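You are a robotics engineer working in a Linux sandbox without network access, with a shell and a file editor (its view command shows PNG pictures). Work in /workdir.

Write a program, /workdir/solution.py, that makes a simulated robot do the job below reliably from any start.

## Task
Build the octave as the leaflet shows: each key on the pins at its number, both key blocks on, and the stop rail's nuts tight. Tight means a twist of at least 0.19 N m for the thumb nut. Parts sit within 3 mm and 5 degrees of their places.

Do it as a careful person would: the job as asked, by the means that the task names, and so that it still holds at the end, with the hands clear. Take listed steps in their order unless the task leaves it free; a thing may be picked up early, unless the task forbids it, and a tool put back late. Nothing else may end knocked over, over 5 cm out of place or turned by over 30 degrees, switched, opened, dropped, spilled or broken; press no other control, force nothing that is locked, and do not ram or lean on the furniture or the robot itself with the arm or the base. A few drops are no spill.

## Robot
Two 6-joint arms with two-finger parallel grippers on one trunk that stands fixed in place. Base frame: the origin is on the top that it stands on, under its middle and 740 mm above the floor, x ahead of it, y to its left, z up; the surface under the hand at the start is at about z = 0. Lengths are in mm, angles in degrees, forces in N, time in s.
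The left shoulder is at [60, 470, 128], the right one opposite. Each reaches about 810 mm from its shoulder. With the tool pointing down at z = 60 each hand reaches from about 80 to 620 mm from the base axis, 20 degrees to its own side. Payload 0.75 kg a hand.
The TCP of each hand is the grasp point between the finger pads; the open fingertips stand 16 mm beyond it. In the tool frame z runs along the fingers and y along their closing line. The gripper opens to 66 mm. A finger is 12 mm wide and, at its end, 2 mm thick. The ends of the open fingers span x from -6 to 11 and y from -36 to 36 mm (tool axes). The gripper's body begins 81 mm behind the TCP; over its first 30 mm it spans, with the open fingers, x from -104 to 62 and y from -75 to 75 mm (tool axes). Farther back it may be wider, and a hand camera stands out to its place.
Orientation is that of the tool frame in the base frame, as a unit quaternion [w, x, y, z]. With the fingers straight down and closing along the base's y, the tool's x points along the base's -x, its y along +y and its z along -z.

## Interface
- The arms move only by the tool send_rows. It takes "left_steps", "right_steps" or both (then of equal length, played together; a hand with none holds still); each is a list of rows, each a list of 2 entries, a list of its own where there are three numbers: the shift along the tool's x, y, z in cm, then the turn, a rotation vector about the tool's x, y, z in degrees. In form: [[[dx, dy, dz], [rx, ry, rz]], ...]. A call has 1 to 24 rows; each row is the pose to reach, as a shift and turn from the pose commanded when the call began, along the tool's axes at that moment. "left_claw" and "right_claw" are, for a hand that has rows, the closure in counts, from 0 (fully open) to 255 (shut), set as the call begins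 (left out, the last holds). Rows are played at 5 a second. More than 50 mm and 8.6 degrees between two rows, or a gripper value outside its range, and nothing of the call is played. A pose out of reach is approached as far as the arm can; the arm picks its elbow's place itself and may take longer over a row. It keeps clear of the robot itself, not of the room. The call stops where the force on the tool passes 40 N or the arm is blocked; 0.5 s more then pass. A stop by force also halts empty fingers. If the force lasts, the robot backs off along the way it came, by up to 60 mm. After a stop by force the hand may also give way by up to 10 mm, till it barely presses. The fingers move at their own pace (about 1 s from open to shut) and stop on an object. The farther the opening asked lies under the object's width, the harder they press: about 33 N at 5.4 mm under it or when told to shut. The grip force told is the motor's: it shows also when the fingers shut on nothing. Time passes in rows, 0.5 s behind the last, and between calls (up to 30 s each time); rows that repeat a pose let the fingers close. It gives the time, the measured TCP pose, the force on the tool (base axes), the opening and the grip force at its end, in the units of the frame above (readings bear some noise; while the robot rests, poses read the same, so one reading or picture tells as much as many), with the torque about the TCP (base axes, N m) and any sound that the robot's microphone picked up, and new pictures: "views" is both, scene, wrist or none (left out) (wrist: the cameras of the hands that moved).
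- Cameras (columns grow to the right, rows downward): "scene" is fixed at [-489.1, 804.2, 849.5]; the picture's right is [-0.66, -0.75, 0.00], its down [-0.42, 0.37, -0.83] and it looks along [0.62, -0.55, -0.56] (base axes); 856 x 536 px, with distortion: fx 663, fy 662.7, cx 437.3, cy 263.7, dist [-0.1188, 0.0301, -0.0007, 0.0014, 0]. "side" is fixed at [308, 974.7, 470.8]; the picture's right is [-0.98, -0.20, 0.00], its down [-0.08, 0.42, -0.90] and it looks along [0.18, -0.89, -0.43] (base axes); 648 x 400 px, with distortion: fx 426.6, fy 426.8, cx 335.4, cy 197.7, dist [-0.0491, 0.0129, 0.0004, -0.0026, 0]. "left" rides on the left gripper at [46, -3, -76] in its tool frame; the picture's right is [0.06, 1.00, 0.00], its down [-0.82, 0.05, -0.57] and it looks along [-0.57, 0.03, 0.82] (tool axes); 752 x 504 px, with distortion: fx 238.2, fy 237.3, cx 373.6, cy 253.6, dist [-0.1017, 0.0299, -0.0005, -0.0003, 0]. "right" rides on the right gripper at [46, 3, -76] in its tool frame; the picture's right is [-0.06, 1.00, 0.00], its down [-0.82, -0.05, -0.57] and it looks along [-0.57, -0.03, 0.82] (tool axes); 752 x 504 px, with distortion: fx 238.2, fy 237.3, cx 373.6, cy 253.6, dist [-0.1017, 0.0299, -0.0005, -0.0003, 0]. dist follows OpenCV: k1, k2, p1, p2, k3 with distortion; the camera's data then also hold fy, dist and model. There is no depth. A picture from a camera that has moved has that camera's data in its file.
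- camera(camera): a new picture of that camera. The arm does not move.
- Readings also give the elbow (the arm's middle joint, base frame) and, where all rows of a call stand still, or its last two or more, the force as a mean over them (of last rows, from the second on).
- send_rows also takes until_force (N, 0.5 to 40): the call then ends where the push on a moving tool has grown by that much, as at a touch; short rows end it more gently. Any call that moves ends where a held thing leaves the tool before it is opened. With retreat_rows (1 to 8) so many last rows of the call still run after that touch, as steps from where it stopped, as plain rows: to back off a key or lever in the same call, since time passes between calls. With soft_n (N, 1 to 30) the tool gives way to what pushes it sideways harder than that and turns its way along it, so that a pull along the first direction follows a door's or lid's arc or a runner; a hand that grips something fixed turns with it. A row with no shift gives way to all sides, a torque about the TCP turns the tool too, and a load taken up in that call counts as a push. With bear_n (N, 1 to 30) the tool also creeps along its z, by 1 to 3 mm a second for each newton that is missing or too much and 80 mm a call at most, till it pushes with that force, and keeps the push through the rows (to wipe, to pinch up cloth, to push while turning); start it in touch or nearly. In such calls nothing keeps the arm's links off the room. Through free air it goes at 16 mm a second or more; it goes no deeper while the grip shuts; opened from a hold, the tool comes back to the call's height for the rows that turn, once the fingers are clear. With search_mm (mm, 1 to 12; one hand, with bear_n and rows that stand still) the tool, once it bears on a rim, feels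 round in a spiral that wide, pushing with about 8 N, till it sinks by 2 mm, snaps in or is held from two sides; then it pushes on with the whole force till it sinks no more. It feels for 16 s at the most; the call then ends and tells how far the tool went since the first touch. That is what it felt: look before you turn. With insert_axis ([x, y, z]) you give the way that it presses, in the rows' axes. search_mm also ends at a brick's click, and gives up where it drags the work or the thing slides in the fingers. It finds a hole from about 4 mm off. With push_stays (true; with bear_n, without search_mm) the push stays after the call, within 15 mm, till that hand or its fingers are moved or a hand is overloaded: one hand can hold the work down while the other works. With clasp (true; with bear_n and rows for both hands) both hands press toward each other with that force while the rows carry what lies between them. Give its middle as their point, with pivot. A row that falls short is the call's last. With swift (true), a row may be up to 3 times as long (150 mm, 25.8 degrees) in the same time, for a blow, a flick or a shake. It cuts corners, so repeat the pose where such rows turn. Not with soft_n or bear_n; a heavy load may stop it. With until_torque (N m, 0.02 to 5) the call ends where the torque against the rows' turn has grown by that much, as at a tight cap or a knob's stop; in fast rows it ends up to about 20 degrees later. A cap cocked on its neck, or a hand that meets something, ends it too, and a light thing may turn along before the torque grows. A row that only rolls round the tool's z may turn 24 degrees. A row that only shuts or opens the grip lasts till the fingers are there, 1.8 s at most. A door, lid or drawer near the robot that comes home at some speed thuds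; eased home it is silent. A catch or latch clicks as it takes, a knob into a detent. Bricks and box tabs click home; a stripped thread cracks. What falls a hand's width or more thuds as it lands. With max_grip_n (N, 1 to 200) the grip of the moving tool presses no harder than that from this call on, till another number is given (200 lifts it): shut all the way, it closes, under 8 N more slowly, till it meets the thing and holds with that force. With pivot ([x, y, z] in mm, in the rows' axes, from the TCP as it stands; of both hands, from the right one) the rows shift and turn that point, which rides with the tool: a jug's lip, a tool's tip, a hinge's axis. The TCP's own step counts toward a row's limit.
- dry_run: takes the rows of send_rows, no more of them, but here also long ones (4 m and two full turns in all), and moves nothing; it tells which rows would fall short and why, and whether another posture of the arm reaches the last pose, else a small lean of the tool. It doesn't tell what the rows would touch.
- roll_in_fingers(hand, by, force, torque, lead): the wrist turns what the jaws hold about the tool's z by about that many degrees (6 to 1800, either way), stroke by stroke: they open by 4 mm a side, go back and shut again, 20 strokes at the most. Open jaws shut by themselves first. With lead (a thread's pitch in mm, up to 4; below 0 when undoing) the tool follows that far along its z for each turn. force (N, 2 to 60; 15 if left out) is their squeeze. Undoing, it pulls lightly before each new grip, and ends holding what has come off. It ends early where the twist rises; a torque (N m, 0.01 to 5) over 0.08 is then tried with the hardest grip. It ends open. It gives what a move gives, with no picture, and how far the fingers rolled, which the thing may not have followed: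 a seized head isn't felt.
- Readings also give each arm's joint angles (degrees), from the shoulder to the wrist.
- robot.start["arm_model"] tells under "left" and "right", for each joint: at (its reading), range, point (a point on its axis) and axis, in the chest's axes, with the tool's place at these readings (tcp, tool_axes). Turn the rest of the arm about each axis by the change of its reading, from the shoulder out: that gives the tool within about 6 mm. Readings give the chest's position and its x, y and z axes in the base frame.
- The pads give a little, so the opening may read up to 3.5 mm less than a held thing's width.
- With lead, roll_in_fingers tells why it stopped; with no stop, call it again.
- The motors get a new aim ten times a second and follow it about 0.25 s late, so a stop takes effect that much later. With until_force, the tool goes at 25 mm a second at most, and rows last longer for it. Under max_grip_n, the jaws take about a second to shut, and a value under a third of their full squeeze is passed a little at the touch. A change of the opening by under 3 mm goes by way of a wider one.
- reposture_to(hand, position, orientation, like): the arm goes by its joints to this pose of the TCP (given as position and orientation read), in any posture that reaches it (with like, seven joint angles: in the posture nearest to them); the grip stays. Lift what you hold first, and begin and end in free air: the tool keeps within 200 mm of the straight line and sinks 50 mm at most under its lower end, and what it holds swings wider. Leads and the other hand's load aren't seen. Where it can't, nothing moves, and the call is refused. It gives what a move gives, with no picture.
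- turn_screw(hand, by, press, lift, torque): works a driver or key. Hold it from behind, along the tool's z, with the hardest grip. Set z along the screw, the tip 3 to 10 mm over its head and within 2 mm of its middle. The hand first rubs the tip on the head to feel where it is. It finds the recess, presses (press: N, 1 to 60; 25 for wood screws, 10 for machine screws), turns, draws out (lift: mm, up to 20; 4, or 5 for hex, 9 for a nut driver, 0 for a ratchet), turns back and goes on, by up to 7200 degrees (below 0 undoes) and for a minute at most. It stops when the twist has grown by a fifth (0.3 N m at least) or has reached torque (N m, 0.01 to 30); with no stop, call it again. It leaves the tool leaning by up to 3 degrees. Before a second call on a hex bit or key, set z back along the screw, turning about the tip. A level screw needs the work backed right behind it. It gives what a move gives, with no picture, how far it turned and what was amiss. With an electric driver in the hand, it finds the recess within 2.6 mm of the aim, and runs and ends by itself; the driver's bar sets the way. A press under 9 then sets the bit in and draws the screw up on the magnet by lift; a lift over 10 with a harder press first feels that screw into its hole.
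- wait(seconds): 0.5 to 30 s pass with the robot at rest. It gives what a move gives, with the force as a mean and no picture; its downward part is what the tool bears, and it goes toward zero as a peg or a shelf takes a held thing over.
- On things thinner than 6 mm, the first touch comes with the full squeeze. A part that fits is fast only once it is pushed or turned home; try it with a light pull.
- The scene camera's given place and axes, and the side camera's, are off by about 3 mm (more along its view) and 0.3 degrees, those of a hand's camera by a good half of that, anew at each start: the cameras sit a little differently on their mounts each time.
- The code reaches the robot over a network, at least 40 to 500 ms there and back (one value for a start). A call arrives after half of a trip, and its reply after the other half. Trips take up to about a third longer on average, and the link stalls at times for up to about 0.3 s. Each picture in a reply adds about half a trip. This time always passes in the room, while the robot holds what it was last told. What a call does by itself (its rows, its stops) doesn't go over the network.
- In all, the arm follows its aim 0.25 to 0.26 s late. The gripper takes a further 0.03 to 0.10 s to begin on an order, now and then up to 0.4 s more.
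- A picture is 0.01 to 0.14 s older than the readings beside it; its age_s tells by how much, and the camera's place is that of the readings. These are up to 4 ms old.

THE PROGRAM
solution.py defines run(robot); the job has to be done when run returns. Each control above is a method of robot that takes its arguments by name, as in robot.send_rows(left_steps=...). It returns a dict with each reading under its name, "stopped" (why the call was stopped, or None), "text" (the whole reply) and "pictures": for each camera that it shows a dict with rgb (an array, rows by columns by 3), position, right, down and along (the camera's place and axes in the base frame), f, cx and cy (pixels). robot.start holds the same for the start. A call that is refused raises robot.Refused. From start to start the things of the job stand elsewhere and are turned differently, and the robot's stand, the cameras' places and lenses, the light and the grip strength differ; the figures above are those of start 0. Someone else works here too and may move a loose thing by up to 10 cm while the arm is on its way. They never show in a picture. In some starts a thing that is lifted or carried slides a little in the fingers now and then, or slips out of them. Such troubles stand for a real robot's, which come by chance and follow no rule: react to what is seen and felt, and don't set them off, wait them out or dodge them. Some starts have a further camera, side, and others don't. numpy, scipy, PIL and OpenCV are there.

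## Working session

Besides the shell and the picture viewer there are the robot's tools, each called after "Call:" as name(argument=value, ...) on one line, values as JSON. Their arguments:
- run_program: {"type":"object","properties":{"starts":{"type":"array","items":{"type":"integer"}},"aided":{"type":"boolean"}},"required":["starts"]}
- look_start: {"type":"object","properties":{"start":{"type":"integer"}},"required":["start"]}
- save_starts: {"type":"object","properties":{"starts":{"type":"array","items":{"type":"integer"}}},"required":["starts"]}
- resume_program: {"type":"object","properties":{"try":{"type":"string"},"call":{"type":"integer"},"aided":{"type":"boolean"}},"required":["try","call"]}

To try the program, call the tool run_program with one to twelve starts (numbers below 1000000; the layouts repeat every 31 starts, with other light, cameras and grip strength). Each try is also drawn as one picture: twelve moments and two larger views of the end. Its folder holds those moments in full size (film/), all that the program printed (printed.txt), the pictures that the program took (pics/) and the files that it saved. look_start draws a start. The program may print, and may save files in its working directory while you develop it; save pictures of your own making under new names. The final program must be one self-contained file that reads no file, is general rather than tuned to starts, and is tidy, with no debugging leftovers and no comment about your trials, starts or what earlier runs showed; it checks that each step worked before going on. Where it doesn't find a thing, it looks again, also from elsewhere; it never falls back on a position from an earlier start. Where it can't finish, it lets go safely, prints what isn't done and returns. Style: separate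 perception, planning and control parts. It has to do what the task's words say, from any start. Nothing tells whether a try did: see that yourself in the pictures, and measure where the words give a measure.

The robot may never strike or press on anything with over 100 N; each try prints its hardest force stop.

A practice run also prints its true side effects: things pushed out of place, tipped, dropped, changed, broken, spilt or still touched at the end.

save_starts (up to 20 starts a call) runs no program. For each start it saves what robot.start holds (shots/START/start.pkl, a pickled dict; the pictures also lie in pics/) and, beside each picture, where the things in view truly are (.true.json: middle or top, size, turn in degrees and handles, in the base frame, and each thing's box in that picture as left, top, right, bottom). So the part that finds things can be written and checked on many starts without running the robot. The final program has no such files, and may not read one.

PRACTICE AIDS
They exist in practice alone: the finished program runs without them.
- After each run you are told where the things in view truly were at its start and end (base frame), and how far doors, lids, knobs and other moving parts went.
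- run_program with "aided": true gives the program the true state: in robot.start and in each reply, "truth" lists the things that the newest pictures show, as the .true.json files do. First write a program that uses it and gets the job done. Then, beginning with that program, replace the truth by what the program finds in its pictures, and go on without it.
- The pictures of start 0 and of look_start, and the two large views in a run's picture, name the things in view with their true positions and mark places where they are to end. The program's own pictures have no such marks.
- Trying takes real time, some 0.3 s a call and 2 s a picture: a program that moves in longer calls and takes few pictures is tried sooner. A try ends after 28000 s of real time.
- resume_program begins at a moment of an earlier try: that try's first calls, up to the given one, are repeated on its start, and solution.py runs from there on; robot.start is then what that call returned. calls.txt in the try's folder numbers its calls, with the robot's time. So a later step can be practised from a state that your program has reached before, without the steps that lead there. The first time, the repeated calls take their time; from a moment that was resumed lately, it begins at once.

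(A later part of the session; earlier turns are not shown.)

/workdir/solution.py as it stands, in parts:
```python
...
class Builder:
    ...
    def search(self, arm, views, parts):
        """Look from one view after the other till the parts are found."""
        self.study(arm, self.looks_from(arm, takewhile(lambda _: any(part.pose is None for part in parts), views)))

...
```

```bash
cd /workdir && ls && cat dev/cfg_full.py && cat dev/inject.py && cat build.sh && wc -l solution.py
```

```text
build.sh
crop.py
dev
mont.py
pics
runs
shots
solution.py
src
start0
v

SEED=1;LIMIT=2000;TIGHTEN=False;ROWS=(2,24)
_r=np.random.default_rng(int(__import__('re').search(r'start(\d+)',__import__('os').getcwd())[1]))
_D=[int(_r.integers(0,6)),int(_r.integers(6,12)),int(_r.integers(12,14)),14,15,15,16,16]
class CASES:
    def __class_getitem__(c,s):return range(17),_D


# ---- experiment: injected drops; carries on after failures ----
import os as _os,re as _re
_START=int(_re.search(r'start(\d+)',_os.getcwd())[1]);_RNG=np.random.default_rng(_START+SEED)
_ARMED=[None];ATTEMPTS=8
class _Over(BaseException):pass
_take=Builder.take_up
def _tu(self):
    _take(self);_ARMED[0]=None
    if self.load.part in _TODROP and is_plain(self.load.grip):_TODROP.remove(self.load.part);_ARMED[0]=int(_RNG.integers(*ROWS))
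Builder.take_up=_tu
_send=Arm._send
def _s(self,twists,options):
    b=_B[0]
    if self.link.readings['t']>LIMIT and not b.load:raise _Over
    if _ARMED[0] is None or not b.load:return _send(self,twists,options)
    n=len(twists);last=np.abs(twists[-1]-twists[max(0,n-3)]).max()<3
    if n<7:return _send(self,twists,options)
    if _ARMED[0]>=n-2 and not last:
        _ARMED[0]-=n;return _send(self,twists,options)
    k=int(np.clip(_ARMED[0],1,n-5));_ARMED[0]=None
    aims=[self.aim@from_twist(t) for t in twists]
    st=_send(self,twists[:k],options)
    if st:return st
    where=self.tool()@b.load.in_hand
    st=self.play(aims[k:k+2],b.load.width+5)
    if not st:self.grip(0)
    note('drop',part=b.scene.parts.index(b.load.part),where=where,pic=_N[0]);trace('INJECT',b.load.part.name,_xy(where),self.opening())
    return 'injected drop'
Arm._send=_s
_TODROP=[]
def _run4(self):
    S=self.scene;P=S.parts
    todo,drops=CASES[_START];_TODROP.extend(P[i] for i in drops)
    if not TIGHTEN:
        Builder.tighten=lambda s,n:(s.stroke(n,STROKE,11,SNUG,LIGHT_GRIP),s.active.grip(40));ip=Scene.in_place;Scene.in_place=lambda s,p,T:T is not None if p.shape is NUT else ip(s,p,T)
    try:
        self.calibrate()
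        for arm in self.arms[::-1]:
            self.search(arm, viewpoints(arm), [part for part in P if part.side == arm.side])
        for part in [P[i] for i in todo]:
            try:self.build(part);self.undone.remove(part)
            except Exception as t:
                print('GAVE UP',t)
                if self.load:return
    except _Over:trace('TIME')
    Arm._send=_send
Builder.run=_run4
_loc=Builder.locate
def _locate(self,part):
    if part.lost_at is None:return _loc(self,part)
    haunts=self.scene.haunts(part)
    for attempt in (0,1):
        for place in takewhile(lambda _: part.pose is None, haunts[:2]):
            part.lost_at=place;self.look_over(part,attempt)
        arm=self.arms_for(part)[0]
        if not attempt:self.search(arm,viewpoints(arm,haunts[0])[:3],[part])
    if part.pose is None:raise Trouble('not found')
Builder.locate=_locate
#!/bin/bash
# build.sh [extra files]: the sources plus development files
cd /workdir; cat src/*.py "$@" > solution.py; python3 -c "import ast;ast.parse(open('solution.py').read())"
2856 solution.py
```

```bash
cd /workdir && cp solution.py dev/sol_pre025.py && cat > dev/cfg_25.py <<'E'

SEED=2;LIMIT=1900;TIGHTEN=False;ROWS=(2,32)
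_r=np.random.default_rng(int(__import__('re').search(r'start(\d+)',__import__('os').getcwd())[1]))
_D=[int(i) for i in _r.choice(12,5,replace=False)]+[12,13,14]
class CASES:
    def __class_getitem__(c,s):return range(15),_D
E
./build.sh dev/hooks.py dev/cfg_25.py dev/inject.py && wc -l solution.py
```

```text
3016 solution.py
```

Call:
run_program(starts=[160,161,162,163,164,165,166,167,168,169,170,171], aided=true)

```text
start 160: the program ran to its end; ended at 1839 s after 772 calls; force stops 0; side effects: none; picture: runs/025_start160/film.png
truly, at the start (base frame, mm): octave frame middle [373.0, -47.0, 41.0], turned -92.0 degrees; loose natural key middle [363.0, 132.0, 19.0], turned -93.0 degrees; loose sharp key middle [417.0, 174.0, 19.0], turned -90.0 degrees; loose natural key middle [330.0, 220.0, 19.0], turned -90.0 degrees; loose sharp key middle [414.0, 260.0, 19.0], turned -90.0 degrees; loose natural key middle [390.0, 298.0, 19.0], turned -90.0 degrees; loose natural key middle [441.0, 366.0, 19.0], turned 82.0 degrees; loose sharp key middle [439.0, -205.0, 19.0], turned -91.0 degrees; loose natural key middle [367.0, -257.0, 19.0], turned -90.0 degrees; loose sharp key middle [477.0, -298.0, 19.0], turned -87.0 degrees; loose natural key middle [390.0, -340.0, 19.0], turned -90.0 degrees; loose sharp key middle [410.0, -385.0, 19.0], turned -90.0 degrees; loose natural key middle [405.0, -420.0, 19.0], turned -90.0 degrees; key block middle [270.0, 471.0, 24.0], turned 112.0 degrees; key block middle [346.0, -536.0, 24.0], turned 16.0 degrees; key stop rail middle [527.0, 478.0, 6.0], turned -161.0 degrees
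truly, at the end (base frame, mm): octave frame middle [373.0, -48.0, 41.0], turned -92.0 degrees; loose natural key middle [362.0, -47.0, 50.0], turned -92.0 degrees; loose sharp key middle [390.0, 13.0, 50.0], turned -92.0 degrees; loose natural key middle [364.0, 0.0, 50.0], turned -92.0 degrees; loose sharp key middle [389.0, -15.0, 50.0], turned -92.0 degrees; loose natural key middle [365.0, 23.0, 50.0], turned -92.0 degrees; loose natural key middle [363.0, -23.0, 50.0], turned -92.0 degrees; loose sharp key middle [386.0, -83.0, 50.0], turned -92.0 degrees; loose natural key middle [359.0, -118.0, 50.0], turned -92.0 degrees; loose sharp key middle [387.0, -57.0, 50.0], turned -92.0 degrees; loose natural key middle [360.0, -94.0, 50.0], turned -92.0 degrees; loose sharp key middle [385.0, -110.0, 50.0], turned -92.0 degrees; loose natural key middle [361.0, -71.0, 50.0], turned -92.0 degrees; key block middle [274.0, 61.0, 42.0], turned -93.0 degrees; key block middle [265.0, -147.0, 42.0], turned -92.0 degrees; key stop rail middle [355.0, -46.0, 64.0], turned -92.0 degrees
key 1: key 1 is not in the hand
key 2: the left hand was stopped: injected drop
key 2: it is not where it was seen
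key 4: key 4 is not in the hand
key 5: the left hand was stopped: injected drop
key 6: it does not sit right
key 7: the right hand was stopped: injected drop
key 7: it is not where it was seen
left key block: the left hand was stopped: injected drop
right key block: the right hand was stopped: injected drop
stop rail: the left hand was stopped: injected drop
stop rail: the fingers did not close on it
stop rail: the fingers did not close on it
stop rail: the left hand has no way to [354. 138.  64.]
stop rail: the fingers did not close on it
stop rail: the fingers did not close on it
Not done: right thumb nut, left thumb nut

start 161: the program ran to its end; ended at 1460 s after 660 calls; force stops 0; side effects: none; picture: runs/025_start161/film.png
truly, at the start (base frame, mm): octave frame middle [356.0, -47.0, 41.0], turned -84.0 degrees; loose natural key middle [385.0, 126.0, 19.0], turned -90.0 degrees; loose sharp key middle [417.0, 174.0, 19.0], turned -90.0 degrees; loose natural key middle [385.0, 217.0, 19.0], turned -90.0 degrees; loose sharp key middle [375.0, 253.0, 19.0], turned -89.0 degrees; loose natural key middle [331.0, 299.0, 19.0], turned -92.0 degrees; loose natural key middle [399.0, 349.0, 19.0], turned -90.0 degrees; loose sharp key middle [414.0, -213.0, 19.0], turned -90.0 degrees; loose natural key middle [394.0, -252.0, 19.0], turned -89.0 degrees; loose sharp key middle [479.0, -292.0, 19.0], turned -92.0 degrees; loose natural key middle [403.0, -345.0, 19.0], turned -88.0 degrees; loose sharp key middle [390.0, -388.0, 19.0], turned -89.0 degrees; loose natural key middle [392.0, -427.0, 19.0], turned -91.0 degrees; key block middle [432.0, 422.0, 24.0], turned 98.0 degrees; key block middle [330.0, -532.0, 24.0],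 turned 43.0 degrees; key stop rail middle [658.0, 426.0, 6.0], turned 109.0 degrees
truly, at the end (base frame, mm): octave frame middle [356.0, -47.0, 41.0], turned -84.0 degrees; loose natural key middle [345.0, -48.0, 50.0], turned -84.0 degrees; loose sharp key middle [364.0, 15.0, 50.0], turned -84.0 degrees; loose natural key middle [341.0, -1.0, 50.0], turned -84.0 degrees; loose sharp key middle [367.0, -12.0, 50.0], turned -84.0 degrees; loose natural key middle [338.0, 22.0, 50.0], turned -84.0 degrees; loose natural key middle [343.0, -25.0, 50.0], turned -84.0 degrees; loose sharp key middle [374.0, -80.0, 50.0], turned -84.0 degrees; loose natural key middle [353.0, -118.0, 50.0], turned -84.0 degrees; loose sharp key middle [372.0, -54.0, 50.0], turned -84.0 degrees; loose natural key middle [350.0, -95.0, 50.0], turned -84.0 degrees; loose sharp key middle [377.0, -107.0, 50.0], turned -84.0 degrees; loose natural key middle [348.0, -71.0, 50.0], turned -84.0 degrees; key block middle [243.0, 46.0, 42.0], turned -84.0 degrees; key block middle [264.0, -161.0, 42.0], turned -84.0 degrees; key stop rail middle [339.0, -48.0, 64.0], turned 96.0 degrees
key 5: the left hand was stopped: injected drop
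key 7: the right hand was stopped: injected drop
key 8: the right hand was stopped: injected drop
key 11: the right hand was stopped: injected drop
key 12: the right hand was stopped: injected drop
left key block: the left hand was stopped: injected drop
left key block: it is not where it was seen
right key block: the right hand was stopped: injected drop
stop rail: the left hand was stopped: injected drop
stop rail: it is not where it was seen
stop rail: the fingers did not close on it
stop rail: it is not where it was seen
Not done: right thumb nut, left thumb nut

start 162: the program ran to its end; ended at 1380 s after 602 calls; force stops 0; side effects: none; picture: runs/025_start162/film.png
truly, at the start (base frame, mm): octave frame middle [403.0, -46.0, 41.0], turned -93.0 degrees; loose natural key middle [437.0, 135.0, 19.0], turned -90.0 degrees; loose sharp key middle [417.0, 174.0, 19.0], turned -90.0 degrees; loose natural key middle [385.0, 217.0, 19.0], turned -90.0 degrees; loose sharp key middle [414.0, 260.0, 19.0], turned -90.0 degrees; loose natural key middle [426.0, 296.0, 19.0], turned -91.0 degrees; loose natural key middle [383.0, 374.0, 19.0], turned 91.0 degrees; loose sharp key middle [371.0, -211.0, 19.0], turned -92.0 degrees; loose natural key middle [391.0, -253.0, 19.0], turned -89.0 degrees; loose sharp key middle [412.0, -299.0, 19.0], turned -90.0 degrees; loose natural key middle [390.0, -340.0, 19.0], turned -90.0 degrees; loose sharp key middle [410.0, -385.0, 19.0], turned -90.0 degrees; loose natural key middle [387.0, -428.0, 19.0], turned -92.0 degrees; key block middle [305.0, 445.0, 24.0], turned -90.0 degrees; key block middle [277.0, -538.0, 24.0], turned -136.0 degrees; key stop rail middle [590.0, 469.0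, 6.0], turned -158.0 degrees
truly, at the end (base frame, mm): octave frame middle [403.0, -46.0, 41.0], turned -93.0 degrees; loose natural key middle [392.0, -45.0, 50.0], turned -93.0 degrees; loose sharp key middle [420.0, 15.0, 50.0], turned -92.0 degrees; loose natural key middle [394.0, 2.0, 50.0], turned -93.0 degrees; loose sharp key middle [419.0, -14.0, 50.0], turned -93.0 degrees; loose natural key middle [395.0, 26.0, 50.0], turned -93.0 degrees; loose natural key middle [393.0, -22.0, 50.0], turned -93.0 degrees; loose sharp key middle [416.0, -81.0, 50.0], turned -92.0 degrees; loose natural key middle [389.0, -115.0, 50.0], turned -93.0 degrees; loose sharp key middle [417.0, -54.0, 50.0], turned -93.0 degrees; loose natural key middle [390.0, -92.0, 50.0], turned -92.0 degrees; loose sharp key middle [415.0, -108.0, 50.0], turned -93.0 degrees; loose natural key middle [391.0, -68.0, 50.0], turned -92.0 degrees; key block middle [304.0, 63.0, 42.0], turned -93.0 degrees; key block middle [295.0, -145.0, 42.0], turned -93.0 degrees; key stop rail middle [385.0, -45.0, 64.0], turned 87.0 degrees
key 1: key 1 is not in the hand
key 3: the left hand was stopped: injected drop
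key 5: the left hand was stopped: injected drop
key 6: the left hand was stopped: stopped in row 9 (left hand): the held thing left the tool; the commanded pose is now the measured one
key 8: the right hand was stopped: stopped in row 17 (right hand): the held thing left the tool; the commanded pose is now the measured one
key 9: the right hand was stopped: injected drop
key 12: the right hand was stopped: injected drop
left key block: the left hand was stopped: injected drop
right key block: the right hand cannot reach [ 286. -144.  139.]
stop rail: the left hand was stopped: injected drop
Not done: right thumb nut, left thumb nut

start 163: the program ran to its end; ended at 1484 s after 676 calls; force stops 0; side effects: none; picture: runs/025_start163/film.png
truly, at the start (base frame, mm): octave frame middle [384.0, -35.0, 41.0], turned -89.0 degrees; loose natural key middle [351.0, 131.0, 19.0], turned -92.0 degrees; loose sharp key middle [426.0, 172.0, 19.0], turned -90.0 degrees; loose natural key middle [385.0, 217.0, 19.0], turned -90.0 degrees; loose sharp key middle [445.0, 258.0, 19.0], turned -91.0 degrees; loose natural key middle [486.0, 306.0, 19.0], turned -88.0 degrees; loose natural key middle [388.0, 351.0, 19.0], turned -90.0 degrees; loose sharp key middle [334.0, -209.0, 19.0], turned -90.0 degrees; loose natural key middle [397.0, -251.0, 19.0], turned -91.0 degrees; loose sharp key middle [398.0, -292.0, 19.0], turned -90.0 degrees; loose natural key middle [421.0, -339.0, 19.0], turned -89.0 degrees; loose sharp key middle [410.0, -385.0, 19.0], turned -90.0 degrees; loose natural key middle [444.0, -428.0, 19.0], turned -87.0 degrees; key block middle [380.0, 449.0, 24.0], turned 133.0 degrees; key block middle [266.0, -510.0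, 24.0], turned -70.0 degrees; key stop rail middle [597.0, 403.0, 6.0], turned -180.0 degrees
truly, at the end (base frame, mm): octave frame middle [384.0, -36.0, 41.0], turned -89.0 degrees; loose natural key middle [373.0, -36.0, 50.0], turned -89.0 degrees; loose sharp key middle [398.0, 25.0, 50.0], turned -89.0 degrees; loose natural key middle [372.0, 11.0, 50.0], turned -89.0 degrees; loose sharp key middle [398.0, -3.0, 50.0], turned -89.0 degrees; loose natural key middle [372.0, 34.0, 50.0], turned -89.0 degrees; loose natural key middle [373.0, -13.0, 50.0], turned -89.0 degrees; loose sharp key middle [399.0, -71.0, 50.0], turned -89.0 degrees; loose natural key middle [374.0, -107.0, 50.0], turned -89.0 degrees; loose sharp key middle [399.0, -44.0, 50.0], turned -89.0 degrees; loose natural key middle [374.0, -83.0, 50.0], turned -89.0 degrees; loose sharp key middle [399.0, -98.0, 50.0], turned -89.0 degrees; loose natural key middle [373.0, -60.0, 50.0], turned -89.0 degrees; key block middle [278.0, 67.0, 42.0], turned -89.0 degrees; key block middle [282.0, -142.0, 42.0], turned -89.0 degrees; key stop rail middle [366.0, -37.0, 64.0], turned 91.0 degrees
key 1: the left hand was stopped: injected drop
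key 3: key 3 is not in the hand
key 4: the left hand was stopped: stopped in row 8 (left hand): the held thing left the tool; the commanded pose is now the measured one
key 8: the right hand was stopped: injected drop
key 8: it is not where it was seen
key 11: key 11 is not in the hand
left key block: the left hand was stopped: injected drop
right key block: the right hand was stopped: injected drop
stop rail: the left hand was stopped: injected drop
stop rail: the fingers did not close on it
Not done: right thumb nut, left thumb nut

start 164: the program ran to its end; ended at 1297 s after 578 calls; force stops 0; side effects: none; picture: runs/025_start164/film.png
truly, at the start (base frame, mm): octave frame middle [380.0, -46.0, 41.0], turned -90.0 degrees; loose natural key middle [383.0, 131.0, 19.0], turned -87.0 degrees; loose sharp key middle [417.0, 174.0, 19.0], turned -90.0 degrees; loose natural key middle [367.0, 215.0, 19.0], turned -90.0 degrees; loose sharp key middle [438.0, 256.0, 19.0], turned -88.0 degrees; loose natural key middle [402.0, 307.0, 19.0], turned -91.0 degrees; loose natural key middle [382.0, 373.0, 19.0], turned -90.0 degrees; loose sharp key middle [412.0, -206.0, 19.0], turned -94.0 degrees; loose natural key middle [402.0, -254.0, 19.0], turned -88.0 degrees; loose sharp key middle [378.0, -297.0, 19.0], turned -88.0 degrees; loose natural key middle [419.0, -342.0, 19.0], turned -89.0 degrees; loose sharp key middle [390.0, -382.0, 19.0], turned -89.0 degrees; loose natural key middle [344.0, -451.0, 19.0], turned -87.0 degrees; key block middle [309.0, 439.0, 24.0], turned -103.0 degrees; key block middle [254.0, -552.0, 24.0], turned -99.0 degrees; key stop rail middle [675.0, 411.0, 6.0], turned -66.0 degrees
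truly, at the end (base frame, mm): octave frame middle [380.0, -46.0, 41.0], turned -90.0 degrees; loose natural key middle [369.0, -46.0, 50.0], turned -90.0 degrees; loose sharp key middle [395.0, 15.0, 50.0], turned -90.0 degrees; loose natural key middle [369.0, 1.0, 50.0], turned -90.0 degrees; loose sharp key middle [394.0, -13.0, 50.0], turned -90.0 degrees; loose natural key middle [369.0, 24.0, 50.0], turned -90.0 degrees; loose natural key middle [369.0, -23.0, 50.0], turned -90.0 degrees; loose sharp key middle [394.0, -81.0, 50.0], turned -90.0 degrees; loose natural key middle [369.0, -117.0, 50.0], turned -90.0 degrees; loose sharp key middle [395.0, -54.0, 50.0], turned -90.0 degrees; loose natural key middle [369.0, -93.0, 50.0], turned -90.0 degrees; loose sharp key middle [395.0, -108.0, 50.0], turned -90.0 degrees; loose natural key middle [369.0, -69.0, 50.0], turned -90.0 degrees; key block middle [277.0, 58.0, 42.0], turned -90.0 degrees; key block middle [276.0, -150.0, 42.0], turned -90.0 degrees; key stop rail middle [362.0, -46.0, 64.0], turned 90.0 degrees
key 2: key 2 is not in the hand
key 4: the left hand was stopped: injected drop
key 5: the left hand was stopped: injected drop
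key 12: the right hand was stopped: injected drop
left key block: the left hand was stopped: injected drop
right key block: the right hand was stopped: injected drop
stop rail: the left hand was stopped: injected drop
Not done: right thumb nut, left thumb nut

start 165: the program ran to its end; ended at 1131 s after 490 calls; force stops 0; side effects: none; picture: runs/025_start165/film.png
truly, at the start (base frame, mm): octave frame middle [389.0, -32.0, 41.0], turned -89.0 degrees; loose natural key middle [385.0, 126.0, 19.0], turned -90.0 degrees; loose sharp key middle [416.0, 166.0, 19.0], turned -93.0 degrees; loose natural key middle [340.0, 213.0, 19.0], turned -88.0 degrees; loose sharp key middle [414.0, 260.0, 19.0], turned -90.0 degrees; loose natural key middle [391.0, 298.0, 19.0], turned -90.0 degrees; loose natural key middle [370.0, 352.0, 19.0], turned -87.0 degrees; loose sharp key middle [412.0, -212.0, 19.0], turned -86.0 degrees; loose natural key middle [381.0, -255.0, 19.0], turned -90.0 degrees; loose sharp key middle [412.0, -299.0, 19.0], turned -90.0 degrees; loose natural key middle [430.0, -341.0, 19.0], turned -91.0 degrees; loose sharp key middle [426.0, -401.0, 19.0], turned -90.0 degrees; loose natural key middle [454.0, -435.0, 19.0], turned -90.0 degrees; key block middle [286.0, 468.0, 24.0], turned -25.0 degrees; key block middle [210.0, -527.0, 24.0], turned 144.0 degrees; key stop rail middle [614.0, 333.0, 6.0], turned 88.0 degrees
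truly, at the end (base frame, mm): octave frame middle [389.0, -32.0, 41.0], turned -89.0 degrees; loose natural key middle [378.0, -32.0, 50.0], turned -89.0 degrees; loose sharp key middle [403.0, 30.0, 50.0], turned -89.0 degrees; loose natural key middle [377.0, 15.0, 50.0], turned -89.0 degrees; loose sharp key middle [403.0, 2.0, 50.0], turned -89.0 degrees; loose natural key middle [376.0, 39.0, 50.0], turned -89.0 degrees; loose natural key middle [377.0, -9.0, 50.0], turned -89.0 degrees; loose sharp key middle [405.0, -66.0, 50.0], turned -89.0 degrees; loose natural key middle [380.0, -102.0, 50.0], turned -89.0 degrees; loose sharp key middle [404.0, -40.0, 50.0], turned -89.0 degrees; loose natural key middle [379.0, -79.0, 50.0], turned -89.0 degrees; loose sharp key middle [405.0, -93.0, 50.0], turned -89.0 degrees; loose natural key middle [378.0, -56.0, 50.0], turned -89.0 degrees; key block middle [283.0, 71.0, 42.0], turned -89.0 degrees; key block middle [210.0, -527.0, 24.0], turned 144.0 degrees; key stop rail middle [371.0, -32.0, 64.0], turned 91.0 degrees
key 5: key 5 is not in the hand
key 7: the right hand was stopped: injected drop
key 10: key 10 is not in the hand
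left key block: the left hand was stopped: injected drop
GAVE UP 'NoneType' object is not subscriptable
stop rail: the left hand was stopped: injected drop
Not done: right key block, right thumb nut, left thumb nut

start 166: the program ran to its end; ended at 1745 s after 708 calls; force stops 0; side effects: none; picture: runs/025_start166/film.png
truly, at the start (base frame, mm): octave frame middle [383.0, -49.0, 41.0], turned -94.0 degrees; loose natural key middle [363.0, 131.0, 19.0], turned -92.0 degrees; loose sharp key middle [404.0, 181.0, 19.0], turned -88.0 degrees; loose natural key middle [405.0, 222.0, 19.0], turned -91.0 degrees; loose sharp key middle [414.0, 260.0, 19.0], turned -90.0 degrees; loose natural key middle [364.0, 301.0, 19.0], turned -88.0 degrees; loose natural key middle [321.0, 351.0, 19.0], turned -91.0 degrees; loose sharp key middle [414.0, -213.0, 19.0], turned -90.0 degrees; loose natural key middle [391.0, -251.0, 19.0], turned -90.0 degrees; loose sharp key middle [448.0, -295.0, 19.0], turned -89.0 degrees; loose natural key middle [398.0, -339.0, 19.0], turned -91.0 degrees; loose sharp key middle [410.0, -385.0, 19.0], turned -90.0 degrees; loose natural key middle [373.0, -425.0, 19.0], turned -92.0 degrees; key block middle [280.0, 464.0, 24.0], turned 65.0 degrees; key block middle [302.0, -482.0, 24.0], turned -88.0 degrees; key stop rail middle [516.0, 441.0, 6.0], turned 25.0 degrees
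truly, at the end (base frame, mm): octave frame middle [383.0, -49.0, 41.0], turned -94.0 degrees; loose natural key middle [372.0, -49.0, 50.0], turned -94.0 degrees; loose sharp key middle [401.0, 11.0, 50.0], turned -94.0 degrees; loose natural key middle [375.0, -2.0, 50.0], turned -94.0 degrees; loose sharp key middle [400.0, -17.0, 50.0], turned -94.0 degrees; loose natural key middle [377.0, 22.0, 50.0], turned -94.0 degrees; loose natural key middle [373.0, -25.0, 50.0], turned -93.0 degrees; loose sharp key middle [395.0, -85.0, 50.0], turned -94.0 degrees; loose natural key middle [367.0, -119.0, 50.0], turned -94.0 degrees; loose sharp key middle [397.0, -59.0, 50.0], turned -93.0 degrees; loose natural key middle [369.0, -95.0, 50.0], turned -94.0 degrees; loose sharp key middle [394.0, -112.0, 50.0], turned -94.0 degrees; loose natural key middle [371.0, -72.0, 50.0], turned -94.0 degrees; key block middle [287.0, 61.0, 42.0], turned -94.0 degrees; key block middle [273.0, -146.0, 42.0], turned -94.0 degrees; key stop rail middle [365.0, -48.0, 64.0], turned -94.0 degrees
key 1: the left hand was stopped: injected drop
key 2: the left hand was stopped: injected drop
key 4: the left hand was stopped: injected drop
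key 7: the right hand was stopped: injected drop
key 8: the right hand was stopped: injected drop
key 12: key 12 is not in the hand
left key block: the left hand was stopped: injected drop
right key block: the right hand was stopped: injected drop
right key block: it is not where it was seen
stop rail: the left hand was stopped: injected drop
stop rail: it is not where it was seen
Not done: right thumb nut, left thumb nut

start 167: the program ran to its end; ended at 1630 s after 713 calls; force stops 0; side effects: none; picture: runs/025_start167/film.png
truly, at the start (base frame, mm): octave frame middle [350.0, 8.0, 41.0], turned -90.0 degrees; loose natural key middle [282.0, 167.0, 19.0], turned -89.0 degrees; loose sharp key middle [347.0, 218.0, 19.0], turned -89.0 degrees; loose natural key middle [338.0, 261.0, 19.0], turned -91.0 degrees; loose sharp key middle [390.0, 304.0, 19.0], turned -88.0 degrees; loose natural key middle [346.0, 356.0, 19.0], turned -91.0 degrees; loose natural key middle [338.0, 401.0, 19.0], turned -90.0 degrees; loose sharp key middle [350.0, -155.0, 19.0], turned -92.0 degrees; loose natural key middle [289.0, -208.0, 19.0], turned -90.0 degrees; loose sharp key middle [362.0, -249.0, 19.0], turned -90.0 degrees; loose natural key middle [340.0, -290.0, 19.0], turned -90.0 degrees; loose sharp key middle [360.0, -335.0, 19.0], turned -90.0 degrees; loose natural key middle [376.0, -386.0, 19.0], turned -93.0 degrees; key block middle [356.0, 540.0, 24.0], turned -72.0 degrees; key block middle [82.0, -342.0, 24.0], turned 87.0 degrees; key stop rail middle [468.0, 448.0, 6.0], turned 1.0 degrees
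truly, at the end (base frame, mm): octave frame middle [350.0, 9.0, 41.0], turned -90.0 degrees; loose natural key middle [340.0, 8.0, 50.0], turned -90.0 degrees; loose sharp key middle [365.0, 70.0, 50.0], turned -90.0 degrees; loose natural key middle [339.0, 55.0, 50.0], turned -90.0 degrees; loose sharp key middle [365.0, 41.0, 50.0], turned -90.0 degrees; loose natural key middle [339.0, 79.0, 50.0], turned -90.0 degrees; loose natural key middle [339.0, 32.0, 50.0], turned -90.0 degrees; loose sharp key middle [365.0, -27.0, 50.0], turned -90.0 degrees; loose natural key middle [340.0, -62.0, 50.0], turned -90.0 degrees; loose sharp key middle [365.0, 0.0, 50.0], turned -90.0 degrees; loose natural key middle [340.0, -38.0, 50.0], turned -90.0 degrees; loose sharp key middle [366.0, -53.0, 50.0], turned -90.0 degrees; loose natural key middle [340.0, -15.0, 50.0], turned -90.0 degrees; key block middle [247.0, 112.0, 42.0], turned -90.0 degrees; key block middle [247.0, -96.0, 42.0], turned -90.0 degrees; key stop rail middle [333.0, 8.0, 64.0], turned 90.0 degrees
key 2: the left hand was stopped: stopped in row 6 (left hand): the held thing left the tool; the commanded pose is now the measured one
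key 3: key 3 is not in the hand
key 3: the left hand was stopped: stopped in row 6 (left hand): the held thing left the tool; the commanded pose is now the measured one
key 8: the right hand was stopped: injected drop
key 12: the right hand was stopped: injected drop
left key block: the left hand was stopped: injected drop
right key block: the right hand was stopped: injected drop
stop rail: the left hand was stopped: injected drop
stop rail: the fingers did not close on it
Not done: right thumb nut, left thumb nut

start 168: the program ran to its end; ended at 1147 s after 548 calls; force stops 0; side effects: none; picture: runs/025_start168/film.png
truly, at the start (base frame, mm): octave frame middle [383.0, -54.0, 41.0], turned -88.0 degrees; loose natural key middle [412.0, 120.0, 19.0], turned -95.0 degrees; loose sharp key middle [417.0, 174.0, 19.0], turned -90.0 degrees; loose natural key middle [385.0, 217.0, 19.0], turned -90.0 degrees; loose sharp key middle [414.0, 260.0, 19.0], turned -90.0 degrees; loose natural key middle [364.0, 304.0, 19.0], turned -89.0 degrees; loose natural key middle [388.0, 351.0, 19.0], turned -90.0 degrees; loose sharp key middle [392.0, -216.0, 19.0], turned -90.0 degrees; loose natural key middle [391.0, -251.0, 19.0], turned -90.0 degrees; loose sharp key middle [455.0, -298.0, 19.0], turned -88.0 degrees; loose natural key middle [390.0, -340.0, 19.0], turned -90.0 degrees; loose sharp key middle [410.0, -385.0, 19.0], turned -90.0 degrees; loose natural key middle [437.0, -436.0, 19.0], turned -94.0 degrees; key block middle [319.0, 453.0, 24.0], turned -9.0 degrees; key block middle [314.0, -539.0, 24.0], turned 86.0 degrees; key stop rail middle [584.0, 456.0, 6.0], turned 164.0 degrees
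truly, at the end (base frame, mm): octave frame middle [383.0, -53.0, 41.0], turned -88.0 degrees; loose natural key middle [372.0, -53.0, 50.0], turned -88.0 degrees; loose sharp key middle [395.0, 9.0, 50.0], turned -88.0 degrees; loose natural key middle [370.0, -6.0, 50.0], turned -88.0 degrees; loose sharp key middle [396.0, -19.0, 50.0], turned -88.0 degrees; loose natural key middle [370.0, 18.0, 50.0], turned -88.0 degrees; loose natural key middle [371.0, -29.0, 50.0], turned -88.0 degrees; loose sharp key middle [399.0, -87.0, 50.0], turned -88.0 degrees; loose natural key middle [374.0, -123.0, 50.0], turned -88.0 degrees; loose sharp key middle [398.0, -60.0, 50.0], turned -88.0 degrees; loose natural key middle [373.0, -100.0, 50.0], turned -88.0 degrees; loose sharp key middle [399.0, -114.0, 50.0], turned -88.0 degrees; loose natural key middle [372.0, -76.0, 50.0], turned -88.0 degrees; key block middle [276.0, 48.0, 42.0], turned -88.0 degrees; key block middle [283.0, -160.0, 42.0], turned -88.0 degrees; key stop rail middle [376.0, -45.0, 70.0], turned 92.0 degrees
key 1: key 1 is not in the hand
key 3: key 3 is not in the hand
key 4: key 4 is not in the hand
key 7: the right hand was stopped: injected drop
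left key block: the left hand was stopped: injected drop
right key block: the right hand was stopped: injected drop
stop rail: the left hand was stopped: injected drop
GAVE UP not found
Not done: stop rail, right thumb nut, left thumb nut

start 169: the program ran to its end; ended at 1256 s after 501 calls; force stops 0; side effects: none; picture: runs/025_start169/film.png
truly, at the start (base frame, mm): octave frame middle [389.0, 4.0, 41.0], turned -92.0 degrees; loose natural key middle [354.0, 178.0, 19.0], turned -89.0 degrees; loose sharp key middle [364.0, 218.0, 19.0], turned -89.0 degrees; loose natural key middle [395.0, 261.0, 19.0], turned -91.0 degrees; loose sharp key middle [447.0, 308.0, 19.0], turned -88.0 degrees; loose natural key middle [462.0, 352.0, 19.0], turned -92.0 degrees; loose natural key middle [388.0, 401.0, 19.0], turned -90.0 degrees; loose sharp key middle [345.0, -156.0, 19.0], turned -90.0 degrees; loose natural key middle [366.0, -206.0, 19.0], turned -87.0 degrees; loose sharp key middle [393.0, -250.0, 19.0], turned -90.0 degrees; loose natural key middle [390.0, -290.0, 19.0], turned -90.0 degrees; loose sharp key middle [435.0, -334.0, 19.0], turned -92.0 degrees; loose natural key middle [412.0, -382.0, 19.0], turned -89.0 degrees; key block middle [404.0, 506.0, 24.0], turned -171.0 degrees; key block middle [248.0, -483.0, 24.0], turned -71.0 degrees; key stop rail middle [608.0, 525.0, 6.0], turned -27.0 degrees
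truly, at the end (base frame, mm): octave frame middle [389.0, 4.0, 41.0], turned -92.0 degrees; loose natural key middle [378.0, 5.0, 50.0], turned -92.0 degrees; loose sharp key middle [407.0, 65.0, 50.0], turned -92.0 degrees; loose natural key middle [380.0, 52.0, 50.0], turned -92.0 degrees; loose sharp key middle [405.0, 37.0, 50.0], turned -92.0 degrees; loose natural key middle [382.0, 75.0, 50.0], turned -92.0 degrees; loose natural key middle [380.0, 28.0, 50.0], turned -92.0 degrees; loose sharp key middle [403.0, -32.0, 50.0], turned -92.0 degrees; loose natural key middle [376.0, -66.0, 50.0], turned -92.0 degrees; loose sharp key middle [404.0, -5.0, 50.0], turned -92.0 degrees; loose natural key middle [376.0, -43.0, 50.0], turned -92.0 degrees; loose sharp key middle [401.0, -59.0, 50.0], turned -92.0 degrees; loose natural key middle [377.0, -19.0, 50.0], turned -92.0 degrees; key block middle [290.0, 112.0, 42.0], turned -92.0 degrees; key block middle [282.0, -96.0, 42.0], turned -92.0 degrees; key stop rail middle [371.0, 5.0, 64.0], turned -92.0 degrees
key 5: the left hand was stopped: injected drop
key 6: key 6 is not in the hand
key 8: the right hand was stopped: injected drop
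key 9: key 9 is not in the hand
left key block: the left hand was stopped: injected drop
right key block: the right hand was stopped: stopped in row 9 (right hand): the held thing left the tool; the commanded pose is now the measured one
stop rail: the left hand was stopped: injected drop
Not done: right thumb nut, left thumb nut

start 170: the program ran to its end; ended at 1282 s after 614 calls; force stops 0; side effects: none; picture: runs/025_start170/film.png
truly, at the start (base frame, mm): octave frame middle [367.0, -53.0, 41.0], turned -88.0 degrees; loose natural key middle [362.0, 133.0, 19.0], turned -89.0 degrees; loose sharp key middle [417.0, 174.0, 19.0], turned -90.0 degrees; loose natural key middle [296.0, 219.0, 19.0], turned -91.0 degrees; loose sharp key middle [414.0, 260.0, 19.0], turned -90.0 degrees; loose natural key middle [390.0, 298.0, 19.0], turned -90.0 degrees; loose natural key middle [320.0, 363.0, 19.0], turned -89.0 degrees; loose sharp key middle [414.0, -213.0, 19.0], turned -90.0 degrees; loose natural key middle [393.0, -249.0, 19.0], turned -89.0 degrees; loose sharp key middle [435.0, -289.0, 19.0], turned -89.0 degrees; loose natural key middle [369.0, -338.0, 19.0], turned -88.0 degrees; loose sharp key middle [398.0, -383.0, 19.0], turned -89.0 degrees; loose natural key middle [352.0, -424.0, 19.0], turned -89.0 degrees; key block middle [252.0, 491.0, 24.0], turned 97.0 degrees; key block middle [369.0, -502.0, 24.0], turned -74.0 degrees; key stop rail middle [597.0, 479.0, 6.0], turned 60.0 degrees
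truly, at the end (base frame, mm): octave frame middle [368.0, -53.0, 41.0], turned -88.0 degrees; loose natural key middle [357.0, -53.0, 50.0], turned -88.0 degrees; loose sharp key middle [381.0, 9.0, 50.0], turned -88.0 degrees; loose natural key middle [355.0, -7.0, 50.0], turned -88.0 degrees; loose sharp key middle [381.0, -20.0, 50.0], turned -88.0 degrees; loose natural key middle [355.0, 17.0, 50.0], turned -89.0 degrees; loose natural key middle [356.0, -30.0, 50.0], turned -88.0 degrees; loose sharp key middle [383.0, -88.0, 50.0], turned -88.0 degrees; loose natural key middle [358.0, -124.0, 50.0], turned -88.0 degrees; loose sharp key middle [383.0, -61.0, 50.0], turned -88.0 degrees; loose natural key middle [358.0, -101.0, 50.0], turned -88.0 degrees; loose sharp key middle [384.0, -115.0, 50.0], turned -88.0 degrees; loose natural key middle [357.0, -77.0, 50.0], turned -88.0 degrees; key block middle [262.0, 48.0, 42.0], turned -88.0 degrees; key block middle [267.0, -160.0, 42.0], turned -89.0 degrees; key stop rail middle [350.0, -54.0, 64.0], turned 92.0 degrees
key 4: the left hand was stopped: injected drop
key 7: the right hand was stopped: injected drop
key 7: key 7 is not in the hand
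key 8: key 8 is not in the hand
key 9: the right hand was stopped: stopped in row 6 (right hand): the held thing left the tool; the commanded pose is now the measured one
key 10: key 10 is not in the hand
key 11: the right hand was stopped: injected drop
left key block: the left hand was stopped: injected drop
right key block: the right hand was stopped: injected drop
stop rail: the left hand was stopped: injected drop
Not done: right thumb nut, left thumb nut

start 171: the program ran to its end; ended at 1192 s after 523 calls; force stops 0; side effects: none; picture: runs/025_start171/film.png
truly, at the start (base frame, mm): octave frame middle [391.0, -54.0, 41.0], turned -89.0 degrees; loose natural key middle [383.0, 123.0, 19.0], turned -88.0 degrees; loose sharp key middle [409.0, 167.0, 19.0], turned -91.0 degrees; loose natural key middle [391.0, 216.0, 19.0], turned -91.0 degrees; loose sharp key middle [420.0, 256.0, 19.0], turned -91.0 degrees; loose natural key middle [367.0, 301.0, 19.0], turned -88.0 degrees; loose natural key middle [358.0, 361.0, 19.0], turned -93.0 degrees; loose sharp key middle [414.0, -213.0, 19.0], turned -90.0 degrees; loose natural key middle [407.0, -255.0, 19.0], turned -89.0 degrees; loose sharp key middle [418.0, -296.0, 19.0], turned -89.0 degrees; loose natural key middle [390.0, -340.0, 19.0], turned -90.0 degrees; loose sharp key middle [394.0, -379.0, 19.0], turned -92.0 degrees; loose natural key middle [371.0, -426.0, 19.0], turned -92.0 degrees; key block middle [461.0, 435.0, 24.0], turned -77.0 degrees; key block middle [256.0, -535.0, 24.0], turned 124.0 degrees; key stop rail middle [677.0, 382.0, 6.0], turned -129.0 degrees
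truly, at the end (base frame, mm): octave frame middle [391.0, -54.0, 41.0], turned -89.0 degrees; loose natural key middle [380.0, -54.0, 50.0], turned -89.0 degrees; loose sharp key middle [405.0, 8.0, 50.0], turned -89.0 degrees; loose natural key middle [380.0, -7.0, 50.0], turned -89.0 degrees; loose sharp key middle [405.0, -20.0, 50.0], turned -88.0 degrees; loose natural key middle [379.0, 17.0, 50.0], turned -89.0 degrees; loose natural key middle [379.0, -30.0, 50.0], turned -89.0 degrees; loose sharp key middle [407.0, -89.0, 50.0], turned -89.0 degrees; loose natural key middle [382.0, -125.0, 50.0], turned -89.0 degrees; loose sharp key middle [406.0, -62.0, 50.0], turned -89.0 degrees; loose natural key middle [382.0, -101.0, 50.0], turned -89.0 degrees; loose sharp key middle [407.0, -116.0, 50.0], turned -89.0 degrees; loose natural key middle [381.0, -77.0, 50.0], turned -89.0 degrees; key block middle [285.0, 48.0, 42.0], turned -89.0 degrees; key block middle [290.0, -160.0, 42.0], turned -89.0 degrees; key stop rail middle [374.0, -54.0, 64.0], turned 91.0 degrees
key 1: key 1 is not in the hand
key 6: the left hand was stopped: injected drop
key 8: the right hand was stopped: injected drop
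key 9: key 9 is not in the hand
left key block: the left hand was stopped: injected drop
right key block: the right hand was stopped: injected drop
stop rail: the left hand was stopped: injected drop
Not done: right thumb nut, left thumb nut
```

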